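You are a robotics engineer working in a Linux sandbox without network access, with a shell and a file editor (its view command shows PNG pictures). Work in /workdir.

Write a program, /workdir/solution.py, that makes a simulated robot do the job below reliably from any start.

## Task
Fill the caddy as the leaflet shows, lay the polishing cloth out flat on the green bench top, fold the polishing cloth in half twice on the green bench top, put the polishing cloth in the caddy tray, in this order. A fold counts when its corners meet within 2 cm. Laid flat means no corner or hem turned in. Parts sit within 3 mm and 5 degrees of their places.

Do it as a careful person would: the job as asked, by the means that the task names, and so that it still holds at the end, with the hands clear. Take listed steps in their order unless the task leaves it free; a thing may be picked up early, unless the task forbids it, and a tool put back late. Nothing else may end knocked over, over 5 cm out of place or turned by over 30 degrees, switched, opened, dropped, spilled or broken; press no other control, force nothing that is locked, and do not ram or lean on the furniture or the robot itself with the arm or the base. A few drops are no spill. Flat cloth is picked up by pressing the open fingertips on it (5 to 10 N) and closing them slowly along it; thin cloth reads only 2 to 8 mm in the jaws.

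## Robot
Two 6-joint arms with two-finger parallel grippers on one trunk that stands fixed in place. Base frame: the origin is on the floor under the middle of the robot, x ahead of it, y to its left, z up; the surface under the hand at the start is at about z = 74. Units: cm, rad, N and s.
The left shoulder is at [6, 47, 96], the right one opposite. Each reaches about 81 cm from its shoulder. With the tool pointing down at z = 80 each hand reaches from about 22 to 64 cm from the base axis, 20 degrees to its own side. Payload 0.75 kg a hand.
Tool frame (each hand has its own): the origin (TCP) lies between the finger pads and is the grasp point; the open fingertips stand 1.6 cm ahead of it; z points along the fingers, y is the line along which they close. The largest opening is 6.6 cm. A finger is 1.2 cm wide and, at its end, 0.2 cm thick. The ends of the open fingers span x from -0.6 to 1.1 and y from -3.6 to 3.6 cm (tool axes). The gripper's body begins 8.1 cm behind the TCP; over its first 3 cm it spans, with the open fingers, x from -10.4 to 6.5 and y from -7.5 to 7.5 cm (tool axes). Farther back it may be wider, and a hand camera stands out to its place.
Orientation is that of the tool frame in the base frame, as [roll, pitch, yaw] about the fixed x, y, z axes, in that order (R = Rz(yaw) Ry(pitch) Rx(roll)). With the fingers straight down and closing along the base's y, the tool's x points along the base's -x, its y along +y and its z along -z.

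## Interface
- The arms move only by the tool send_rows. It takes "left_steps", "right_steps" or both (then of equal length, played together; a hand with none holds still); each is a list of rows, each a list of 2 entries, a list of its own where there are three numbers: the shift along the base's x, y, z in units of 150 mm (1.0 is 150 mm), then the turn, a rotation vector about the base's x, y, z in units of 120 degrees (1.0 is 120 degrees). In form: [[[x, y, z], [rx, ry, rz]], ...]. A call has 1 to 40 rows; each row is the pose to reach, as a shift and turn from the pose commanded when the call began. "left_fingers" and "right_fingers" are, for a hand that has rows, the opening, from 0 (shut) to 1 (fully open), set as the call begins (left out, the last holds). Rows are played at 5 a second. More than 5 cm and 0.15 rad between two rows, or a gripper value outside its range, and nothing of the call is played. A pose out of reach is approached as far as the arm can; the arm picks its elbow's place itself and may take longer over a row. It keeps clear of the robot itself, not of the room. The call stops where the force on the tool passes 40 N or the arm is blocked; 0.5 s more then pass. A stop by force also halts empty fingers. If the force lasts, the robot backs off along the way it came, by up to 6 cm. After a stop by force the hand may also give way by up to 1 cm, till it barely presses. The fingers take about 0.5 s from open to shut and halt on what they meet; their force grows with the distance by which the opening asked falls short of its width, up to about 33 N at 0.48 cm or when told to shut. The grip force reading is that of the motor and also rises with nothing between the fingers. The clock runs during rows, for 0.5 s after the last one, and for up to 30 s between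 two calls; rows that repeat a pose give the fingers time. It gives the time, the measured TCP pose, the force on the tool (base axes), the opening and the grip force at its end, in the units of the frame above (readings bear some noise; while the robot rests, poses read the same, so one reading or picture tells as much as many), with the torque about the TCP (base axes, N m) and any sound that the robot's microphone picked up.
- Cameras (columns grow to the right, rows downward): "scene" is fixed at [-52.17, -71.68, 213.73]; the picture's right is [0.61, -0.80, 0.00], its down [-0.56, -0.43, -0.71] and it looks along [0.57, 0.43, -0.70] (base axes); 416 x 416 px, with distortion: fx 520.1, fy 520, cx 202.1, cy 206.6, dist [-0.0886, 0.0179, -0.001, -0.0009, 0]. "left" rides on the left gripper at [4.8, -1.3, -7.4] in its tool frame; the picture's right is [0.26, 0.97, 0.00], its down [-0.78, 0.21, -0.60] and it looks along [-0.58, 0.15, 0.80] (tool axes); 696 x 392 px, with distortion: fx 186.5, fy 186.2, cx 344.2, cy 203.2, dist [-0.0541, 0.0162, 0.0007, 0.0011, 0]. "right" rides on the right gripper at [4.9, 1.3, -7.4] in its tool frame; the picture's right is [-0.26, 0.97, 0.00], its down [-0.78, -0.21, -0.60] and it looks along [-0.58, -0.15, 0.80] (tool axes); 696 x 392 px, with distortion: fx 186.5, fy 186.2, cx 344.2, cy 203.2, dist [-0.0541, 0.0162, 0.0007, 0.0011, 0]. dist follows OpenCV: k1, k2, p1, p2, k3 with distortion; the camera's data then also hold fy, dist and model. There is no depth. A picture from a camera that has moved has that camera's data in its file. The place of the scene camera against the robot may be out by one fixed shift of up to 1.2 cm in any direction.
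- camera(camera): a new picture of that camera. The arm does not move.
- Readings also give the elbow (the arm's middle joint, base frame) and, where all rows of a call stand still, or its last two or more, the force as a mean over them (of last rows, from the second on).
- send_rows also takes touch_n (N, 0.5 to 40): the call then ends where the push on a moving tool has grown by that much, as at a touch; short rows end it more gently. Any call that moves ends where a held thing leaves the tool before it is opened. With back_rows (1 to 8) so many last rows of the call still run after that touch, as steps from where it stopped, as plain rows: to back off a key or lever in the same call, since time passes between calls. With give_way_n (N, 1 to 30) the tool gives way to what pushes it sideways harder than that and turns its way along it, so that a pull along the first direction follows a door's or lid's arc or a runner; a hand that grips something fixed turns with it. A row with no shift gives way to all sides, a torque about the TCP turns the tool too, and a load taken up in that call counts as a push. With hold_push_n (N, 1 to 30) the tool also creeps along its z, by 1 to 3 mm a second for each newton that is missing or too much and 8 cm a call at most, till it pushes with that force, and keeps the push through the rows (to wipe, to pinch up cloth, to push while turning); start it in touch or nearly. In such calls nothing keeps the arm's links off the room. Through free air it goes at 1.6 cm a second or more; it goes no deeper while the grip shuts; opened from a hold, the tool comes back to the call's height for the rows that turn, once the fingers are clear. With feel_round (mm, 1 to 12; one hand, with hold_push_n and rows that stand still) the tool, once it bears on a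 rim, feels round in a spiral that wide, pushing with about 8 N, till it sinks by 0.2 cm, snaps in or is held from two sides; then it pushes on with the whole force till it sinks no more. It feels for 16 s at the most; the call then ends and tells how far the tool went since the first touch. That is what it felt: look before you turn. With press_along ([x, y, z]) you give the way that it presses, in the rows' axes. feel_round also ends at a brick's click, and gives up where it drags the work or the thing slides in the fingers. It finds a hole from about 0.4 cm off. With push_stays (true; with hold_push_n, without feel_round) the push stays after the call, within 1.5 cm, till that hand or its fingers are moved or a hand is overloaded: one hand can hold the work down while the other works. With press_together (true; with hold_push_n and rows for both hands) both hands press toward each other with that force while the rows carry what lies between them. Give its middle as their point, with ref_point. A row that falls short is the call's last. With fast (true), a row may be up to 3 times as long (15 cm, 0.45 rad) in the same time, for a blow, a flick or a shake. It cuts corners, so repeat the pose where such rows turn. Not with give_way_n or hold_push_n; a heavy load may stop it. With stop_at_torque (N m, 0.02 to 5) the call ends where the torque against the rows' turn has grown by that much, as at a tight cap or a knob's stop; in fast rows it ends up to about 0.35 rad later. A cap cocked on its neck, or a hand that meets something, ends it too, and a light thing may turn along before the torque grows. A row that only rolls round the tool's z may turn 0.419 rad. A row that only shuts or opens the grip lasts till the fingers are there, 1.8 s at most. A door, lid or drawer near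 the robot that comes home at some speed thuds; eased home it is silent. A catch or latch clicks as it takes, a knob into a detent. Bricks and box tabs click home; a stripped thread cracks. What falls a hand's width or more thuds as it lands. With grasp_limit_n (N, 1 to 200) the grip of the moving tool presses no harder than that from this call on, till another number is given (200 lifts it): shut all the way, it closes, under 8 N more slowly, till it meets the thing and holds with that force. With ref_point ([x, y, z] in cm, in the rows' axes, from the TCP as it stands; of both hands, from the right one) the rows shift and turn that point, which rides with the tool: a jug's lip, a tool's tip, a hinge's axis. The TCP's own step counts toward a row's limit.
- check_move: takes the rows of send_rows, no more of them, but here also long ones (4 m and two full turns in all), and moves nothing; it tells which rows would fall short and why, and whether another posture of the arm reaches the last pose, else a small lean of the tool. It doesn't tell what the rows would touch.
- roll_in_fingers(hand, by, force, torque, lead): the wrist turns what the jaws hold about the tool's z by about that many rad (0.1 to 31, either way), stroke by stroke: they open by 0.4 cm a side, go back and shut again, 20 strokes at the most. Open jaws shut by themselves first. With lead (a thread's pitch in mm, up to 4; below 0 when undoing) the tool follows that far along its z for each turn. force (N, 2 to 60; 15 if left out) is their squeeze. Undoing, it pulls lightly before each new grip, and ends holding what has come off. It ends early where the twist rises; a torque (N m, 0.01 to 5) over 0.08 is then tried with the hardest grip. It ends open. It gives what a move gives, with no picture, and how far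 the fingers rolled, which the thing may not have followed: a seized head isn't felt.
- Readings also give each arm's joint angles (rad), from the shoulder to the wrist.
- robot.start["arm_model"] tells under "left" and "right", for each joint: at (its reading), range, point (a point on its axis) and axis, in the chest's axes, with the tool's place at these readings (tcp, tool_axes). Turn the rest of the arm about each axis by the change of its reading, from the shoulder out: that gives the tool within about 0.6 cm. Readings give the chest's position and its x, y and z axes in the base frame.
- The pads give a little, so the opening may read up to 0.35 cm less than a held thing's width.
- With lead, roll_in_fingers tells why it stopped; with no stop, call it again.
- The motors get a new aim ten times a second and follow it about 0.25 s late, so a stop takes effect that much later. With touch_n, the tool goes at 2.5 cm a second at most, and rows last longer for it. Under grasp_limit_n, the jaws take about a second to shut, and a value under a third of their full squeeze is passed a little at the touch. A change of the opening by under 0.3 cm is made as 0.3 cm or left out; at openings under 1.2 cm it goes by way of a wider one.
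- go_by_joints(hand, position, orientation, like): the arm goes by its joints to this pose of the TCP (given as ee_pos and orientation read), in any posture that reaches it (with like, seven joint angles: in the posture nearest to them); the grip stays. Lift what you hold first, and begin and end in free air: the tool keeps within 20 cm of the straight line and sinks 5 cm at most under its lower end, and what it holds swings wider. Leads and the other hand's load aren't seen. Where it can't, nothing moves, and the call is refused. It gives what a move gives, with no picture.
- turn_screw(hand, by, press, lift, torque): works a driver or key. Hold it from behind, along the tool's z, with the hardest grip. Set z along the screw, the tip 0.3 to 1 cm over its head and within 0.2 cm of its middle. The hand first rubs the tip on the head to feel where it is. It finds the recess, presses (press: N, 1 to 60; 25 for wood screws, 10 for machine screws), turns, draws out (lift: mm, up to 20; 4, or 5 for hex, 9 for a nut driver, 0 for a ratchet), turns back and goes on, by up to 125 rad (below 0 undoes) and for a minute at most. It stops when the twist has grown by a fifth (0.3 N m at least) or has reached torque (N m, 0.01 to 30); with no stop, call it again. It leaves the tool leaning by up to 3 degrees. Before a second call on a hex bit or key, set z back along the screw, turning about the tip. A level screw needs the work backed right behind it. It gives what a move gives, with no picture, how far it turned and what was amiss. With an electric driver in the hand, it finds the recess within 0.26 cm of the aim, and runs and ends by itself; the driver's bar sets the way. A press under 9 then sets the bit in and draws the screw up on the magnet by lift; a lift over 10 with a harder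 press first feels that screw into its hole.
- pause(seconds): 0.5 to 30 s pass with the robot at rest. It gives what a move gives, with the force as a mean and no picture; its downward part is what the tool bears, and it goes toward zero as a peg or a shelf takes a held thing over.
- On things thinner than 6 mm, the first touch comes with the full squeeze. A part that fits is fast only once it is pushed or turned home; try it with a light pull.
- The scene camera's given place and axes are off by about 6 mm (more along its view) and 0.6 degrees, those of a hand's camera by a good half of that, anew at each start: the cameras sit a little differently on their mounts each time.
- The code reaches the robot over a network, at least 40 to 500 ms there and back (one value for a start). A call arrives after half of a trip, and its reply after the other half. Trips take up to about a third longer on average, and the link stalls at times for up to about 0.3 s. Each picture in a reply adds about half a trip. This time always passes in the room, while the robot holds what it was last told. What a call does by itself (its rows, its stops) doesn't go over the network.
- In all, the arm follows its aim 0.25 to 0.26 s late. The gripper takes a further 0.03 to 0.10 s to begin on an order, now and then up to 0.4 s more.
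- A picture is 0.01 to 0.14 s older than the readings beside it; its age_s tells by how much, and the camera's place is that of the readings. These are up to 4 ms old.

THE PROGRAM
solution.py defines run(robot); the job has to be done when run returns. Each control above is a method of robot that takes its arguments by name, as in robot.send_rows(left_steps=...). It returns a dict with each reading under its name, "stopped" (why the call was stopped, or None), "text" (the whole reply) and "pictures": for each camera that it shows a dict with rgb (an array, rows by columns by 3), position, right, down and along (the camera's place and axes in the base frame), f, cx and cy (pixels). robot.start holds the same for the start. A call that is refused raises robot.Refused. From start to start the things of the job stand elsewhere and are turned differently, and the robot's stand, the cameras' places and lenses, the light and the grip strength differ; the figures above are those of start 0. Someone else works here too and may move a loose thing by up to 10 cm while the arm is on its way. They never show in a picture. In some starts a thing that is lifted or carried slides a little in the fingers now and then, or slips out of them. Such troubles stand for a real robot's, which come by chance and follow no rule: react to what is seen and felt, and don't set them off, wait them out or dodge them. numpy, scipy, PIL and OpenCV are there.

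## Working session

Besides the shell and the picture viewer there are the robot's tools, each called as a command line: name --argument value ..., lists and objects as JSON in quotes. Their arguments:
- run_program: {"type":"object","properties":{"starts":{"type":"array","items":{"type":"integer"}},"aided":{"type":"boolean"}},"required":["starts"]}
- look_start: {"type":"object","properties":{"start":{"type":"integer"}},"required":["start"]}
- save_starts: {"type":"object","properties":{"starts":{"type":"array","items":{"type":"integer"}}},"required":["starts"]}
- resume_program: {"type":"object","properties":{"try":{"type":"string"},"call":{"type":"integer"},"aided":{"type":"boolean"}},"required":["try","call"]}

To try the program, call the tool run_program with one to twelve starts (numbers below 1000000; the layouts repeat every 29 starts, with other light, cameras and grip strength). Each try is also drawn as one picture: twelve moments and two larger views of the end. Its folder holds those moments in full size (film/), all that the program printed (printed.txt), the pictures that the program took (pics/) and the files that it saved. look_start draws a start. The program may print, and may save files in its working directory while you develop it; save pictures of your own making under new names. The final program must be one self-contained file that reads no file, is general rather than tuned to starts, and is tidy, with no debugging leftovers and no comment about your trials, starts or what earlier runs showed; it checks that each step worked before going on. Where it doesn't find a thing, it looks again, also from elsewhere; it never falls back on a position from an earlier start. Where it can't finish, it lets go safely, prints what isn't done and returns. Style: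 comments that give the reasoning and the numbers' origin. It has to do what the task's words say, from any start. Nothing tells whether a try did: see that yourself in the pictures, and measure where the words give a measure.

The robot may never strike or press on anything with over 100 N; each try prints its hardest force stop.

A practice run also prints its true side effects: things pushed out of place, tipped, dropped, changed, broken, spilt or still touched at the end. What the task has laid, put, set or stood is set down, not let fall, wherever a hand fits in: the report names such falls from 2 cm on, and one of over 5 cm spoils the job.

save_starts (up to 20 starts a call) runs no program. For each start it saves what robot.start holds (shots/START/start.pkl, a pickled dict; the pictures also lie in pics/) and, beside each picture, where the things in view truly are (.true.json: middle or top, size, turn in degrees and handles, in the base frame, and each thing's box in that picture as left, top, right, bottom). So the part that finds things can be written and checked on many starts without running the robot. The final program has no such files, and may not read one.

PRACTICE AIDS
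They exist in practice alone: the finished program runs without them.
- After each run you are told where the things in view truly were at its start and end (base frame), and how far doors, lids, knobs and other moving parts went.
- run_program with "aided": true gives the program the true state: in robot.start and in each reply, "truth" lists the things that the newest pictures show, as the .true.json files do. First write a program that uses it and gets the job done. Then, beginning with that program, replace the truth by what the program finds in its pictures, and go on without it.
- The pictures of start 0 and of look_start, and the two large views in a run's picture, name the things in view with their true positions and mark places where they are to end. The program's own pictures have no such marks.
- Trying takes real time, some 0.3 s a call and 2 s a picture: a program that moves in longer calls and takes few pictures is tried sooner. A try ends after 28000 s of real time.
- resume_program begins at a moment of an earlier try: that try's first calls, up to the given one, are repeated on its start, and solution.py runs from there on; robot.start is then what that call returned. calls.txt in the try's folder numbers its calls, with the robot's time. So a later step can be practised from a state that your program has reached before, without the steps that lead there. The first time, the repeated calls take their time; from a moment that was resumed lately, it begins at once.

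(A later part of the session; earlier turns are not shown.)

```bash
cd /workdir; diff old/j_hands_v4.py src/j_hands.py; grep -h -A7 "hover" runs/025_start47[01267]/log.txt | grep -E "hover|level|shut|  up" | cut -c1-90 | awk '/hover/{printf "\n%s %s %s %s ", $2,$3,$8,$10; next} /level/{printf "%s", $2; next} /shut/{printf " shut %s %s", $5,$6; next} {printf " up %s", $2}' | head -90
```

```text
59c59
<         self.hold = at_height(self.spot if dip else self.fingers[0], BENCH_Z)
---
>         self.hold = at_height(self.spot + self.across * SLIDE[0] if dip else self.fingers[0], BENCH_Z)
76d75
<         say("  dip", dip, self.tilt)
162c161
<         for turn in (0, 0.4, -0.4, 0.8, -0.8):
---
>         for turn in np.arange(-1.6, 1.3, 0.4):
164c163,164
<             depth = np.minimum(*(outline.depth(near + across * side * PINCH / 2) for side in (1, -1)))
---
>             fingers = near + across * PINCH / 2 * np.array([1, -1])[:, None, None]
>             depth = np.minimum(outline.depth(fingers), fingers[..., 0] - self.scene.front).min(0)
224a225
>         if pinches[0].dip: self.rig.look(pinches[0].arm)  # say(

right 65 [44.0, -46.0] [0.0][0.0] shut 0.16, 33.1]] up [0.16]
left 87 [45.0, -0.0] [0.02][-0.1] shut 0.24, 7.7]] up [0.23]
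right 95 [-39.0, -0.0] [0.25][0.01] shut 0.0, 26.0]] up [0.0]
right 104 [-39.0, -0.0] [0.41][0.47][0.18] shut 0.27, 3.7]] up [0.0]
right 114 [-39.0, -0.0] [-0.57][-0.33][-0.33][-0.33] shut 0.43, 4.1]] up [0.21]
left 138 [-92.0, 45.0]  shut 0.11, 32.6]] up [0.11]
right 146 [88.0, -45.0]  shut 0.16, 33.1]] up [0.09]
left 169 [48.0, -0.0] [0.06][-0.49][-0.32][-0.32] shut 0.0, 25.8]] up [0.0]
left 179 [48.0, -0.0] [0.23][0.23] shut 0.0, 1.8]] up [0.0]
left 187 [48.0, -0.0] [-0.32][-1.05][-0.58][0.03] shut 0.16, 4.4]] up [0.03]
left 208 [41.0, -0.0] [0.39][-0.46][-0.43][-0.31] shut 0.23, 9.3]] up [0.23]
right 218 [-46.0, -0.0] [-0.6][-0.08] shut 0.29, 7.0]] up [0.24]
right 66 [44.0, -46.0] [0.24][0.24] shut 0.27, 3.8]] up [0.2]
left 84 [-108.0, 23.0] [-0.08][-0.19] shut 0.27, 9.6]] up [0.27]
right 92 [-31.0, -0.0] [-0.33][0.3][0.07] shut 0.0, 26.0]] up [0.0]
right 100 [-31.0, -0.0] [0.87][0.76][-0.17] shut 0.0, 25.8]] up [0.0]
right 110 [-31.0, -0.0] [-0.28][-0.28] shut 0.35, 5.4]] up [0.31]
left 131 [-88.0, 45.0] [-0.18][-0.38][-0.26] shut 0.27, 8.4]] up [0.23]
right 140 [92.0, -45.0] [0.06][0.17] shut 0.23, 10.4]] up [0.23]
right 190 [4.0, 0.0]  shut 0.43, 33.2]] up [0.23]
left 207 [-85.0, 0.0]  shut 0.2, 32.6]] up [0.2]
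right 49 [90.0, 0.0] [0.47][0.47][0.19] shut 0.24, 2.7]] up [0.0]
right 57 [90.0, 0.0] [0.3][0.3][0.19] shut 0.42, 4.9]] up [0.2]
left 75 [-88.0, 45.0]  shut 0.16, 21.8]] up [0.15]
right 84 [92.0, -45.0]  shut 0.0, 19.1]] up [0.0]
right 94 [92.0, -45.0]  shut 0.0, 18.7]] up [0.0]
right 103 [92.0, -45.0]  shut 0.0, 0.5]] up [0.0]
left 124 [-66.0, 23.0] [0.0][0.09] shut 0.31, 7.0]] up [0.29]
right 132 [-71.0, -23.0] [0.06][0.06] shut 0.23, 24.2]] up [0.23]
left 150 [-126.0, -0.0] [0.47][-0.22] shut 0.31, 4.0]] up [0.26]
right 158 [-33.0, -0.0] [0.07][0.07] shut 0.1, 3.1]] up [0.0]
right 166 [-33.0, -0.0] [0.24][0.17] shut 0.0, 18.3]] up [0.0]
right 174 [-33.0, -0.0] [-0.67][-0.51][-0.51][-0.17] shut 0.47, 4.7]] up [0.16]
left 196 [-129.0, -0.0] [0.03][-0.02] shut 0.0, 18.5]] up [0.0]
left 205 [-129.0, -0.0] [0.67][0.33][0.1] shut 0.0, 18.0]] up [0.0]
left 214 [-129.0, -0.0] [-0.39][-0.51][-0.33][-0.1] shut 0.44, 3.7]] up [0.19]
right 225 [-42.0, -0.0] [0.07][0.07] shut 0.41, 4.2]] up [0.21]
left 243 [-94.0, 45.0]  shut 0.22, 23.8]] up [0.13]
right 252 [86.0, -45.0]  shut 0.31, 24.6]] up [0.14]
right 297 [4.0, 0.0]  shut 0.46, 24.3]] up [0.22]
left 314 [-87.0, -0.0]  shut 0.21, 24.2]] up [0.21]
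right 67 [90.0, 0.0] [-0.05][-0.05] shut 0.27, 5.1]] up [0.25]
left 86 [-80.0, 45.0]  shut 0.13, 27.3]] up [0.0]
left 95 [-80.0, 45.0]  shut 0.0, 19.7]] up [0.0]
left 104 [-80.0, 45.0]  shut 0.0, 20.3]] up [0.0]
left 124 [-85.0, 46.0] [-0.26][-0.03] shut 0.25, 27.4]] up [0.25]
right 133 [-32.0, -0.0] [0.17][0.26] shut 0.0, 21.3]] up [0.0]
right 140 [-32.0, -0.0] [0.46][0.45][0.04] shut 0.0, 21.2]] up [0.0]
right 150 [-32.0, -0.0] [-0.29][-0.23] shut 0.3, 4.9]] up [0.27]
left 170 [-143.0, -0.0] [-0.26][-0.32][-0.32][-0.26] shut 0.3, 3.4]] up [0.0]
left 180 [-143.0, -0.0] [0.41][0.41][0.12] shut 0.0, 21.0]] up [0.0]
left 188 [-143.0, -0.0] [-0.9][-0.89][-0.43][-0.33] shut 0.4, 3.3]] up [0.21]
right 198 [-7.0, 46.0] [-0.05][-0.05] shut 0.27, 9.5]] up [0.27]
left 219 [-90.0, 45.0]  shut 0.0, 18.7]] up [0.0]
left 229 [-90.0, 45.0]  shut 0.11, 0.0]] up [0.0]
left 238 [-90.0, 45.0]  shut 0.27, 26.8]] up [0.27]
right 248 [90.0, -45.0]  shut 0.32, 26.8]] up [0.13]
right 65 [90.0, 0.0] [0.19][0.3][-0.04] shut 0.34, 7.4]] up [0.32]
right 111 [44.0, -46.0] [-0.07][-0.08] shut 0.24, 5.4]] up [0.24]
left 132 [-128.0, -0.0] [-0.33][-0.22] shut 0.29, 4.4]] up [0.18]
right 140 [-82.0, -46.0] [-0.13][-0.25] shut 0.32, 33.3]] up [0.32]
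left 160 [-142.0, -0.0] [-0.24][-0.35][-0.35][-0.01] shut 0.0, 25.5]] up [0.0]
left 170 [-142.0, -0.0] [0.33][0.27] shut 0.0, 25.9]] up [0.0]
left 177 [-142.0, -0.0] [-0.53][-0.59][-0.59][-0.3] shut 0.33, 4.9]] up [0.2]
right 188 [-54.0, -0.0] [-0.24][-0.01] shut 0.29, 4.7]] up [0.18]
left 208 [-93.0, 45.0]  shut 0.0, 21.4]] up [0.0]
left 217 [-93.0, 45.0]  shut 0.12, 29.7]] up [0.11]
right 226 [87.0, -45.0]  shut 0.16, 32.8]] up [0.16]
right 269 [5.0, 0.0]  shut 0.24, 33.3]] up [0.24]
left 284 [-84.0, -0.0]  shut 0.23, 33.3]] up [0.2]
```

```bash
cd /workdir; ls; ls src old tmp | head -150; wc -l src/*; cat build.sh
```

```text
__pycache__
build.sh
old
pics
runs
shots
solution.py
src
start0
tmp
old:
j_hands.py
j_hands_v2.py
j_hands_v3.py
j_hands_v4.py
k_fold.py
k_spread_v2.py
k_spread_v3.py
k_spread_v4.py
l_fold_v2.py
l_fold_v3.py
l_fold_v4.py

src:
a_geom.py
b_view.py
c_caddy.py
cam.py
d_bottle.py
dbg.py
e_scene.py
expbase.py
f_plan.py
g_work.py
h_fill.py
i_cloth.py
j_hands.py
k_spread.py
kin.py
l_fold.py

tmp:
a2.py
a3.py
a4.py
b1.py
b2.py
b3.py
b4.py
bot8.pkl
c1.py
c2.py
cal8.pkl
dev.py
e.py
e10.py
e11.py
e12.py
e13.py
e14.py
e15.py
e16.py
e17.py
e2.py
e3.py
e4.py
e5.py
e6.py
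e7.py
e8.py
e9.py
end.png
f1.py
f2.py
f3.py
grid.py
h1.py
h2.py
j1.py
j2.py
j3.py
j4.py
k1.py
k2.py
k3.py
l1.py
l2.py
ls.py
m0.png
m1.py
m12.png
m18.png
m2.py
m24.png
m6.png
mock.py
mock2.py
mock3.py
mock4.py
mock5.py
mockrun.py
mont.py
near.py
o1.txt
o2.txt
p1.py
pics.py
plot.py
r.py
reg0.pkl
reg0.py
s1.py
s2.py
t1.py
tops.py
v.png
v1.png
v2.png
w.png
x.py
   361 src/a_geom.py
   163 src/b_view.py
   180 src/c_caddy.py
    24 src/cam.py
   339 src/d_bottle.py
    73 src/dbg.py
   143 src/e_scene.py
    37 src/expbase.py
   167 src/f_plan.py
   133 src/g_work.py
   212 src/h_fill.py
   147 src/i_cloth.py
   310 src/j_hands.py
   290 src/k_spread.py
    33 src/kin.py
    91 src/l_fold.py
  2703 total
#!/bin/sh
cat src/[a-z]_*.py src/dbg.py "$1" > solution.py && python3 -m py_compile solution.py && (python3 -m pyflakes solution.py 2>/dev/null | head)
```

```bash
cd /workdir; cat src/a_geom.py src/i_cloth.py
```

```text
import cv2
import numpy as np
from scipy.ndimage import gaussian_filter, gaussian_filter1d
from scipy.optimize import least_squares
from scipy.spatial.transform import Rotation

# Lengths are in cm and angles in rad unless a name or a comment says degrees.

BENCH_Z = 74.0                        # the bench top, from the robot's description
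UP = np.array([0.0, 0.0, 1.0])


class Trouble(Exception):
    """A step that could not be done, with the reason."""


# ---------------------------------------------------------------- geometry

def rot_x(a):
    c, s = np.cos(a), np.sin(a)
    return np.array([[1, 0, 0], [0, c, -s], [0, s, c]])


def rot_y(a):
    c, s = np.cos(a), np.sin(a)
    return np.array([[c, 0, s], [0, 1, 0], [-s, 0, c]])


def rot_z(a):
    c, s = np.cos(a), np.sin(a)
    return np.array([[c, -s, 0], [s, c, 0], [0, 0, 1]])


def rot_of(vector):
    return cv2.Rodrigues(np.asarray(vector, float))[0]


def vector_of(rot):
    return Rotation.from_matrix(rot).as_rotvec()


def wrap(a, period=2 * np.pi):
    return (a + period / 2) % period - period / 2


def norm(v):
    return np.linalg.norm(v, axis=-1)


def unit(v):
    v = np.asarray(v, float)
    return v / (norm(v)[..., None] + 1e-12)


def heading(v):
    return np.arctan2(v[1], v[0])


def flat(angle):
    """The level unit vector with this heading."""
    return np.array([np.cos(angle), np.sin(angle), 0.0])


def at_height(p, z):
    return np.array([p[0], p[1], z], float)


def turn_onto(a, b):
    """The least rotation that takes the unit vector a to b."""
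    return rot_of(unit(np.cross(a, b)) * np.arctan2(norm(np.cross(a, b)), a @ b))


def frame_of(axis):
    """A rotation that takes the upward direction to the axis and keeps y level."""
    return rot_z(heading(axis)) @ rot_y(np.arccos(np.clip(axis[2], -1, 1)))


def tool(yaw, tilt=0.0, roll=0.0):
    """Fingers down, raised by tilt toward the heading yaw, then rolled about themselves.

    Without roll the jaws close level and across that heading, and the camera is behind them.
    """
    return rot_z(yaw) @ rot_y(-tilt) @ np.diag([-1.0, 1.0, -1.0]) @ rot_z(roll)


def aimed(target, distance, yaw, tilt, roll=0.0):
    """The tool pose that points at the target, which the camera then sees clear of the fingers."""
    rot = tool(yaw, np.radians(tilt), np.radians(roll))
    return np.asarray(target, float) - rot[:, 2] * distance, rot


def lifted(pose, height):
    return pose[0] + UP * height, pose[1]


def blend(a, b, t):
    """The pose (position, rotation) a share t of the way from a to b."""
    return a[0] + (b[0] - a[0]) * t, rot_of(vector_of(b[1] @ a[1].T) * t) @ a[1]


def given_pose(picture):
    """A camera's position and axes (right, down, along) as its picture gives them."""
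    axes = np.array([picture["right"], picture["down"], picture["along"]], float).T
    return np.array(picture["position"], float), Rotation.from_matrix(axes).as_matrix()


def eased(count):
    """Shares of a way for count rows: slow at both ends, so the soft joints don't overshoot."""
    speed = np.minimum(1.0, np.minimum(np.arange(1, count + 1) / 2, np.arange(count, 0, -1) / 3))
    return np.cumsum(speed) / speed.sum()


# ---------------------------------------------------------------- arms

# Link lengths as robot.start["arm_model"] gives them.
UPPER_ARM = np.array([5.955, 0.0, 30.0])
FOREARM, WRIST_TO_TCP = 30.0, 20.0
LINK_TO_TOOL = np.array([[0.0, 0.0, 1.0], [0.0, 1.0, 0.0], [-1.0, 0.0, 0.0]])
TIP = 1.6                             # the fingertips stand this far ahead of the TCP
MAX_OPENING = 6.6
# Half the width of each joint's friction band: how far the command must lead before it moves.
FRICTION = np.radians([0.11, 0.9, 0.43, 0.15, 0.15, 0.12])


class Arm:
    """One arm: its kinematics, its state and the corrections found for its readings."""

    def __init__(self, name, start):
        self.name = name
        self.side = 1.0 if name == "left" else -1.0
        model = start["arm_model"][name]
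        self.shoulder = np.array(start["chest position"]) + model["point"][1]
        self.limits = np.delete(np.array(model["range"]), 2, axis=0)    # the third is a dummy
        self.offsets = np.zeros(6)    # true joint angles less the read ones
        self.mount = np.zeros(6)      # shift and turn of the camera on its mount (tool axes)
        self.friction = FRICTION.copy()
        self.lead = np.zeros(6)       # the side of its friction band on which each joint rests
        self.read(start)
        self.command = self.forward(self.q)
        self.goal = self.pose
        (p, rot), (eye, axes) = self.pose, given_pose(start["pictures"][name])
        self.eye = (rot.T @ (eye - p), rot.T @ axes)      # the camera's given place on the tool

    def links(self, q):
        """Elbow, wrist, TCP and the tool's rotation at the joint angles q."""
        turn = -self.side
        rot = rot_z(turn * q[0]) @ rot_y(q[1])
        elbow = self.shoulder + rot @ UPPER_ARM
        rot = rot @ rot_y(q[2] - np.pi / 2)
        wrist = elbow + rot[:, 0] * FOREARM
        rot = rot @ rot_x(turn * q[3]) @ rot_y(q[4]) @ rot_x(turn * q[5])
        return elbow, wrist, wrist + rot[:, 0] * WRIST_TO_TCP, rot @ LINK_TO_TOOL

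    def forward(self, q):
        return self.links(q)[2:]

    def camera(self, q):
        """The true pose of the hand's camera at the joint readings q."""
        p, rot = self.forward(q + self.offsets)
        return p + rot @ (self.eye[0] + self.mount[:3]), rot @ rot_of(self.mount[3:]) @ self.eye[1]

    def inverse(self, pose, like=None):
        """Joint angles for a pose, elbow up and the wrist nearest to like; None out of reach."""
        turn = -self.side
        w = pose[0] - pose[1][:, 2] * WRIST_TO_TCP - self.shoulder
        out, upper = np.hypot(w[0], w[1]), norm(UPPER_ARM)
        cosine = (upper ** 2 + w @ w - FOREARM ** 2) / (2 * upper * norm(w))
        if abs(cosine) > 1:
            return None
        rise = np.arctan2(w[2], out) + np.arccos(cosine)
        fore = np.arctan2(w[2] - upper * np.sin(rise), out - upper * np.cos(rise))
        q1 = np.pi / 2 - np.arctan2(UPPER_ARM[0], UPPER_ARM[2]) - rise
        m = (rot_z(heading(w)) @ rot_y(-fore)).T @ pose[1] @ LINK_TO_TOOL.T
        q = np.array([turn * heading(w), q1, np.pi / 2 - fore - q1,
                      turn * np.arctan2(m[1, 0], -m[2, 0]), np.arccos(np.clip(m[0, 0], -1, 1)),
                      turn * np.arctan2(m[0, 1], m[0, 2])])
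        flipped = np.r_[q[:3], wrap(q[3] + np.pi), -q[4], wrap(q[5] + np.pi)]
        if like is None:              # the forearm rolled as little as possible
            return q if abs(q[3]) <= np.pi / 2 else flipped
        return min((q, flipped), key=lambda c: np.abs(c - like).sum())

    def within_limits(self, q):
        """Whether joint angles keep 1 cm from the stretched arm, and a margin to the limits."""
        return q[2] > 0.55 and np.all(q > self.limits[:, 0] + 0.1) and np.all(q < self.limits[:, 1] - 0.1)

    def reaches(self, pose, like=None):
        q = self.inverse(pose, like)
        return q is not None and self.within_limits(q)

    def read(self, reply):
        value = lambda key: reply[self.name + "_" + key]
        self.q = np.delete(np.array(value("joint angles")), 2)
        # The pose is read more finely than the angles are, so the angles are refined from it.
        fine = self.inverse((np.array(value("ee_pos")),
                             Rotation.from_euler("xyz", value("orientation")).as_matrix()), self.q)
        if fine is not None and np.abs(fine - self.q).max() < 0.006:
            self.q = fine
        self.width = value("gripper_width")
        self.grip = value("grip_force")
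        self.force = np.array(value("force"))

    @property
    def angles(self):
        return self.q + self.offsets

    @property
    def pose(self):
        """Where the tool truly is, as far as the calibration knows."""
        return self.forward(self.angles)

    def bearing(self, point):
        return heading(point - self.shoulder)

    def line(self, *poses, speed=15.0):
        """Joint angles, one set a row, for straight moves through the poses at speed cm/s."""
        poses = [self.goal, *poses]
        spans = [max(norm(b[0] - a[0]) / (speed / 5), norm(vector_of(b[1] @ a[1].T)) / 0.11, 1e-6)
                 for a, b in zip(poses, poses[1:])]
        ends = np.r_[0, np.cumsum(spans)]
        path = []
        for t in eased(int(np.ceil(ends[-1] + 1.5)) if ends[-1] > 0.3 else 1) * ends[-1]:
            i = min(np.searchsorted(ends, t, "right"), len(spans)) - 1
            path.append(blend(poses[i], poses[i + 1], (t - ends[i]) / spans[i]))
        return self.follow(path)

    def follow(self, poses):
        path, q = [], self.angles
        for pose in poses:
            q = self.inverse(pose, q)
            if q is None:
                raise Trouble(f"the {self.name} hand can't reach {np.round(pose[0])}")
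            path.append(q)
        return path

    def swing(self, *poses, speed=18.0):
        """Like line, but straight in the joints: safe through the wrist's singular posture."""
        qs = [self.angles] + [self.inverse(pose) for pose in poses]
        if any(q is None for q in qs):
            raise Trouble(f"the {self.name} hand can't reach {np.round(poses[-1][0])}")
        dense = np.vstack([np.linspace(a, b, 20)[:-1] for a, b in zip(qs, qs[1:])] + [qs[-1]])
        way = [self.forward(q) for q in dense]
        ends = np.r_[0, np.cumsum([max(norm(b[0] - a[0]) / (speed / 5), np.abs(dq).max() / 0.2,
                                       norm(vector_of(b[1] @ a[1].T)) / 0.11, 1e-6)
                                   for a, b, dq in zip(way, way[1:], np.diff(dense, axis=0))])]
        shares = eased(int(np.ceil(ends[-1] + 1.5))) * ends[-1]
        return list(np.array([np.interp(shares, ends, column) for column in dense.T]).T)

    def commands(self, path):
        """The poses to command for a path: each joint is led by its friction band."""
        out, before = [], self.angles
        for q in path:
            moving = np.abs(q - before) > 4e-4
            self.lead = np.where(moving, np.sign(q - before), self.lead)
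            before = np.where(moving, q, before)
            out.append(self.forward(q - self.offsets + self.friction * self.lead))
        return out

    def resync(self):
        """Take the command to be what it must be if the arm rests freely where it is read."""
        self.command = self.forward(self.q + self.friction * self.lead)


class Rig:
    """The robot's calls, in true poses."""

    def __init__(self, robot):
        self.robot = robot
        self.left, self.right = Arm("left", robot.start), Arm("right", robot.start)
        self.arms = (self.left, self.right)

    def update(self, reply):
        for arm in self.arms:
            arm.read(reply)

    def play(self, paths, opening=None, hold=0, free=True, **options):
        """Play {arm: path} together and return why the robot stopped, or None.

        opening is {arm: cm}; hold repeats the last row; free=False says that the hand may
        lean on something, so that where it rests tells nothing about its command.
        """
        count = max(len(path) for path in paths.values())
        plans = {}
        for arm, path in paths.items():
            path = np.array([arm.angles, *path])
            shares = np.linspace(0, len(path) - 1, count + 1)[1:]
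            rows = np.array([np.interp(shares, np.arange(len(path)), c) for c in path.T]).T
            plans[arm] = [arm.command] + arm.commands(rows)
            arm.goal = arm.forward(rows[-1])
        # A row may be 5 cm and 0.15 rad long at most; longer ones are cut for both hands alike.
        cuts = [max(int(max(norm(p[i + 1][0] - p[i][0]) / 4.9,
                            norm(vector_of(p[i + 1][1] @ p[i][1].T)) / 0.147)) + 1
                    for p in plans.values()) for i in range(count)]
        for arm, p in plans.items():
            plans[arm] = [blend(p[i], p[i + 1], (k + 1) / n)
                          for i, n in enumerate(cuts) for k in range(n)] + p[-1:] * hold
        for arm, cm in (opening or {}).items():
            options[arm.name + "_fingers"] = float(np.clip(cm / MAX_OPENING, 0, 1))
        stopped = None
        for first in range(0, sum(cuts) + hold, 40):
            for arm, plan in plans.items():
                chunk, (p0, rot0) = plan[first:first + 40], arm.command
                options[arm.name + "_steps"] = [
                    [((p - p0) / 15).tolist(), (vector_of(rot @ rot0.T) / np.radians(120)).tolist()]
                    for p, rot in chunk]
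                arm.command = chunk[-1]
            reply = self.robot.send_rows(**options)
            self.update(reply)
            stopped = reply["stopped"] or ("out of reach" if "out of reach" in reply["text"] else None)
            if stopped:
                break
        for arm in plans:
            if free or stopped:
                arm.resync()
            if stopped:
                arm.goal = arm.pose
        return stopped

    def look(self, arm=None):
        """A new picture from an arm's camera, or from the scene camera."""
        name = arm.name if arm else "scene"
        return View(self.robot.camera(camera=name)["pictures"][name], arm)

    def move(self, arm, *poses, speed=15.0, opening=None, **options):
        return self.play({arm: arm.line(*poses, speed=speed)},
                         None if opening is None else {arm: opening}, **options)

    def swing(self, arm, *poses, speed=18.0, opening=None, **options):
        return self.play({arm: arm.swing(*poses, speed=speed)},
                         None if opening is None else {arm: opening}, **options)

    def jaws(self, arm, opening, rows=3, **options):
        """Open or shut the jaws with the command left as it is."""
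        reply = self.robot.send_rows(**{
            arm.name + "_steps": [[[0, 0, 0], [0, 0, 0]]] * rows,
            arm.name + "_fingers": float(np.clip(opening / MAX_OPENING, 0, 1))}, **options)
        self.update(reply)

    def settle(self, arm, pose, tolerance=0.1, tries=4):
        """Correct the last millimetres, in free air, till the tool is at the pose."""
        for _ in range(tries):
            now = arm.pose
            if norm(now[0] - pose[0]) + 8 * norm(vector_of(now[1] @ pose[1].T)) < tolerance:
                break
            before, aim, lead = arm.angles, arm.follow([pose])[0], arm.lead
            aim = np.where(np.abs(aim - before) > 0.001, aim, before)
            if self.play({arm: [aim]}, hold=1):
                break
            # A joint that turned round and went too far has less friction than was thought.
            over = (arm.angles - aim) * arm.lead * (arm.lead == -lead)
            arm.friction = np.clip(arm.friction - 0.3 * over, 0.2 * FRICTION, 1.4 * FRICTION)
            arm.resync()
        arm.goal = pose

    def shut(self, arm):
        """Shut the jaws and wait till they have come to rest."""
        self.jaws(arm, 0)
        for _ in range(8):
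            before = arm.width
            self.jaws(arm, 0, rows=2)
            if before - arm.width < 0.03 and arm.grip > 6:
                break


# ---------------------------------------------------------------- seeing the cloth

SIDE = 31.5                           # of the square cloth, as measured in the pictures
CELL = 0.2                            # of the maps of the bench


def yellow(view):
    """How much each pixel looks like the cloth; overexposed, it is paler and greener."""
    bright = ramp(view.val, 220, 250)
    return view.hue_near(45 + 4 * bright, 11 + 4 * bright) * ramp(view.sat + 0.15 * bright, 0.4, 0.6)


def crossing(a, u, b, v):
    """Where two level lines meet, each given as a point and a direction."""
    return a + u * np.cross(b - a, v)[2] / (np.cross(u, v)[2] + 1e-9)


class Outline:
    """The cloth's outline on the bench, from one or more views."""

    def __init__(self, views, scene, z=BENCH_Z + 0.1):
        xs, ys = np.arange(12, 90, CELL), scene.caddy[1] + np.arange(-90, 15, CELL)
        cells = grid(xs, ys, z)
        cloth, seen = np.ones(cells.shape[:2], np.float32), np.zeros(cells.shape[:2], bool)
        for view in views:
            colour, free = cv2.split(sample(np.dstack([yellow(view), view.free]).astype(np.float32),
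                                            view.project(cells, spread=3.0)))
            # What stands up from the bench hides some of it, but never the same part in all views.
            cloth = np.where(free > 0.99, np.minimum(cloth, colour), cloth)
            seen |= free > 0.99
        seen &= scene.caddy_distance(cells) > 0.3
        mask = cv2.morphologyEx(((cloth > 0.5) & seen).astype(np.uint8), cv2.MORPH_CLOSE, np.ones((3, 3)))
        contours = cv2.findContours(mask, cv2.RETR_EXTERNAL, cv2.CHAIN_APPROX_NONE)[0]
        contour = max(contours, key=cv2.contourArea, default=np.zeros((1, 1, 2), np.int32))
        mask = cv2.drawContours(0 * mask, [contour], 0, 1, -1)
        self.area, self.middle, self.origin = mask.sum() * CELL ** 2, cells[mask > 0].mean(0), cells[0, 0]
        inside, outside = (cv2.distanceTransform(m, cv2.DIST_L2, cv2.DIST_MASK_PRECISE) for m in (mask, 1 - mask))
        self.depths = (inside - outside + 0.5 - mask) * CELL
        rows, columns = contour[:, 0, 1], contour[:, 0, 0]
        hidden = cv2.dilate((~seen).astype(np.uint8), np.ones((5, 5)))[rows, columns]
        # Points 0.25 cm apart, counterclockwise as seen from above.
        points = gaussian_filter1d(cells[rows, columns], 1.0, axis=0, mode="wrap")
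        way = np.r_[0, np.cumsum(norm(np.diff(points, axis=0)))]
        steps = np.arange(0, way[-1] + 0.01, 0.25)
        self.points = np.array([np.interp(steps, way, column) for column in points.T]).T
        self.hidden = np.interp(steps, way, hidden) > 0

    def depth(self, points):
        """How far the points lie inside the outline; negative outside."""
        return sample(self.depths + 50, (points - self.origin)[..., 1::-1] / CELL) - 50

    def inward(self, i):
        return np.cross(UP, self.line(i - 8, i + 9)[1])

    def line(self, first, last):
        """A point and the direction of the line through a run of the outline, and its crookedness."""
        run = np.take(self.points, np.arange(first, last), axis=0, mode="wrap")
        _, spread, axes = np.linalg.svd(run - run.mean(0), full_matrices=False)
        return run.mean(0), axes[0] * np.sign(axes[0] @ (run[-1] - run[0])), spread[1] / np.sqrt(len(run))

    def corners(self):
        """The outline's tips as (doubt, tip, inward direction, index), the likest to a corner first."""
        before, after = (unit(np.roll(self.points, k, 0) - self.points) for k in (10, -10))
        sharp = (before * after).sum(1) - 2 * (np.cross(after, before)[:, 2] < 0)
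        found = []
        while sharp.max() > -0.7:
            i = sharp.argmax()
            sharp[np.arange(i - 10, i + 11) % len(sharp)] = -2
            if np.take(self.hidden, np.arange(i - 6, i + 7), mode="wrap").any():
                continue
            doubt = 0
            for length in (24, 12):   # a true corner has straight edges at a right angle
                (a, u, bend_a), (b, v, bend_b) = self.line(i - length, i - 1), self.line(i + 2, i + length + 1)
                doubt += abs(np.arcsin(np.clip(u @ v, -1, 1))) + 3 * (bend_a + bend_b)
            tip = crossing(a, u, b, v)
            found.append((doubt, tip if norm(tip - self.points[i]) < 1 else self.points[i], unit(v - u), i))
        return sorted(found, key=lambda corner: corner[0])

    def longest_edge(self, outward):
        """A point on the longest straight edge that faces about outward, and its counterclockwise direction."""
        hull = cv2.convexHull(self.points[:, :2].astype(np.float32))
        ends = cv2.approxPolyDP(hull, 0.7, True)[:, 0]
        ends = np.c_[ends, self.points[:len(ends), 2]]
        edges = np.roll(ends, -1, 0) - ends
        i = (norm(edges) * np.maximum(np.cross(unit(edges), UP) @ outward - 0.6, 0) ** 0.25).argmax()
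        return ends[i], unit(edges[i])

    def quadrangle(self):
        """Near left, near right, far right and far left corner, and the outline's worst gap to them."""
        box = cv2.boxPoints(cv2.minAreaRect(self.points[:, :2].astype(np.float32)))
        box = np.c_[box, self.points[:4, 2]]
        box = box[np.argsort([wrap(heading(p - box.mean(0)) - np.radians(270)) for p in box])]
        lines = []
        for a, b in zip(box, np.roll(box, -1, 0)):
            first, last = (norm(self.points - (a + (b - a) * share)).argmin() for share in (0.12, 0.88))
            lines.append(self.line(first, first + max((last - first) % len(self.points), 3))[:2])
        corners = np.array([crossing(*lines[i - 1], *lines[i]) for i in range(4)])
        return corners, np.abs(self.depth(np.linspace(corners, np.roll(corners, -1, 0), 40))).max()

    def shift_in(self, view, near, radius, guess=np.zeros(3)):
        """How far a new view shows the outline round a point to have shifted, and how well it fits.

        Shifts within 4 cm of the guess are tried. The fit is 1 if all that is seen agrees.
        """
        steps = CELL * np.arange(-20 - int(radius / CELL), 21 + int(radius / CELL))
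        cells = grid(near[0] + steps, near[1] + steps, self.origin[2])
        colour, free = cv2.split(sample(np.dstack([yellow(view), view.free]).astype(np.float32),
                                        view.project(cells + guess, spread=3.0)))
        depth, seen = self.depth(cells[20:-20, 20:-20]), np.float32(free > 0.99)
        pattern = np.float32(np.sign(depth) * (np.abs(depth) < 1.5) * (norm(cells[20:-20, 20:-20] - near) < radius))
        agree = cv2.matchTemplate((2 * colour - 1) * seen, pattern, cv2.TM_CCORR)
        fit = agree / np.maximum(cv2.matchTemplate(seen, np.abs(pattern), cv2.TM_CCORR), 0.4 * np.abs(pattern).sum() + 1)
        shifts = grid(CELL * np.arange(-20, 21), CELL * np.arange(-20, 21), 0.0)
        best = np.unravel_index((fit - 0.01 * norm(shifts)).argmax(), fit.shape)
        return guess + shifts[best], fit[best]


class Hanging:
    """The cloth hanging from a point, as views from several sides show it."""

    def __init__(self, views, top):
        steps = np.arange(-14, 14.1, 0.4)
        self.heights = np.arange(BENCH_Z + 6, top[2] - 8, 0.4)
        self.cells = np.stack(np.meshgrid(top[0] + steps, top[1] + steps, self.heights, indexing="ij"), -1)
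        self.gaps = 0                 # how far each cell lies outside the views' outlines, in sum
        for view in views:
            pixels = view.project(self.cells)
            labels = cv2.connectedComponents(np.uint8(yellow(view) * view.free > 0.5))[1]
            plumb = sample(np.float32(labels), pixels[25:46:2, 25:46:2].round())
            counts = np.bincount(plumb.astype(int).ravel(), minlength=2)[1:]
            if counts.max() < 200:
                raise Trouble("the hanging cloth was not seen")
            outside = ~np.isin(labels, 1 + np.flatnonzero(counts > 0.2 * counts.max()))
            distance = sample(cv2.distanceTransform(np.uint8(outside), cv2.DIST_L2, 5) - 500, pixels) + 500
            self.gaps = self.gaps + distance * norm((top - view.pose[0])[:2]) / view.focal[0]
        # The cloth sways between the views, so a cell need not lie inside all outlines.
        self.tip = self.cells.reshape(-1, 3)[(self.cells[..., 2] + 0.8 * self.gaps).argmin()]
        self.length = top[2] - self.tip[2]

    def section(self, height, radius=np.inf):
        """The cells that the cloth may fill at this height over its tip, within a radius of it."""
        level = np.abs(self.heights - self.tip[2] - height).argmin()
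        cells = self.cells[:, :, level]
        gaps = np.where(norm((cells - self.tip)[..., :2]) < radius, self.gaps[:, :, level], np.inf)
        return cells[gaps < gaps.min() + 0.2]
```

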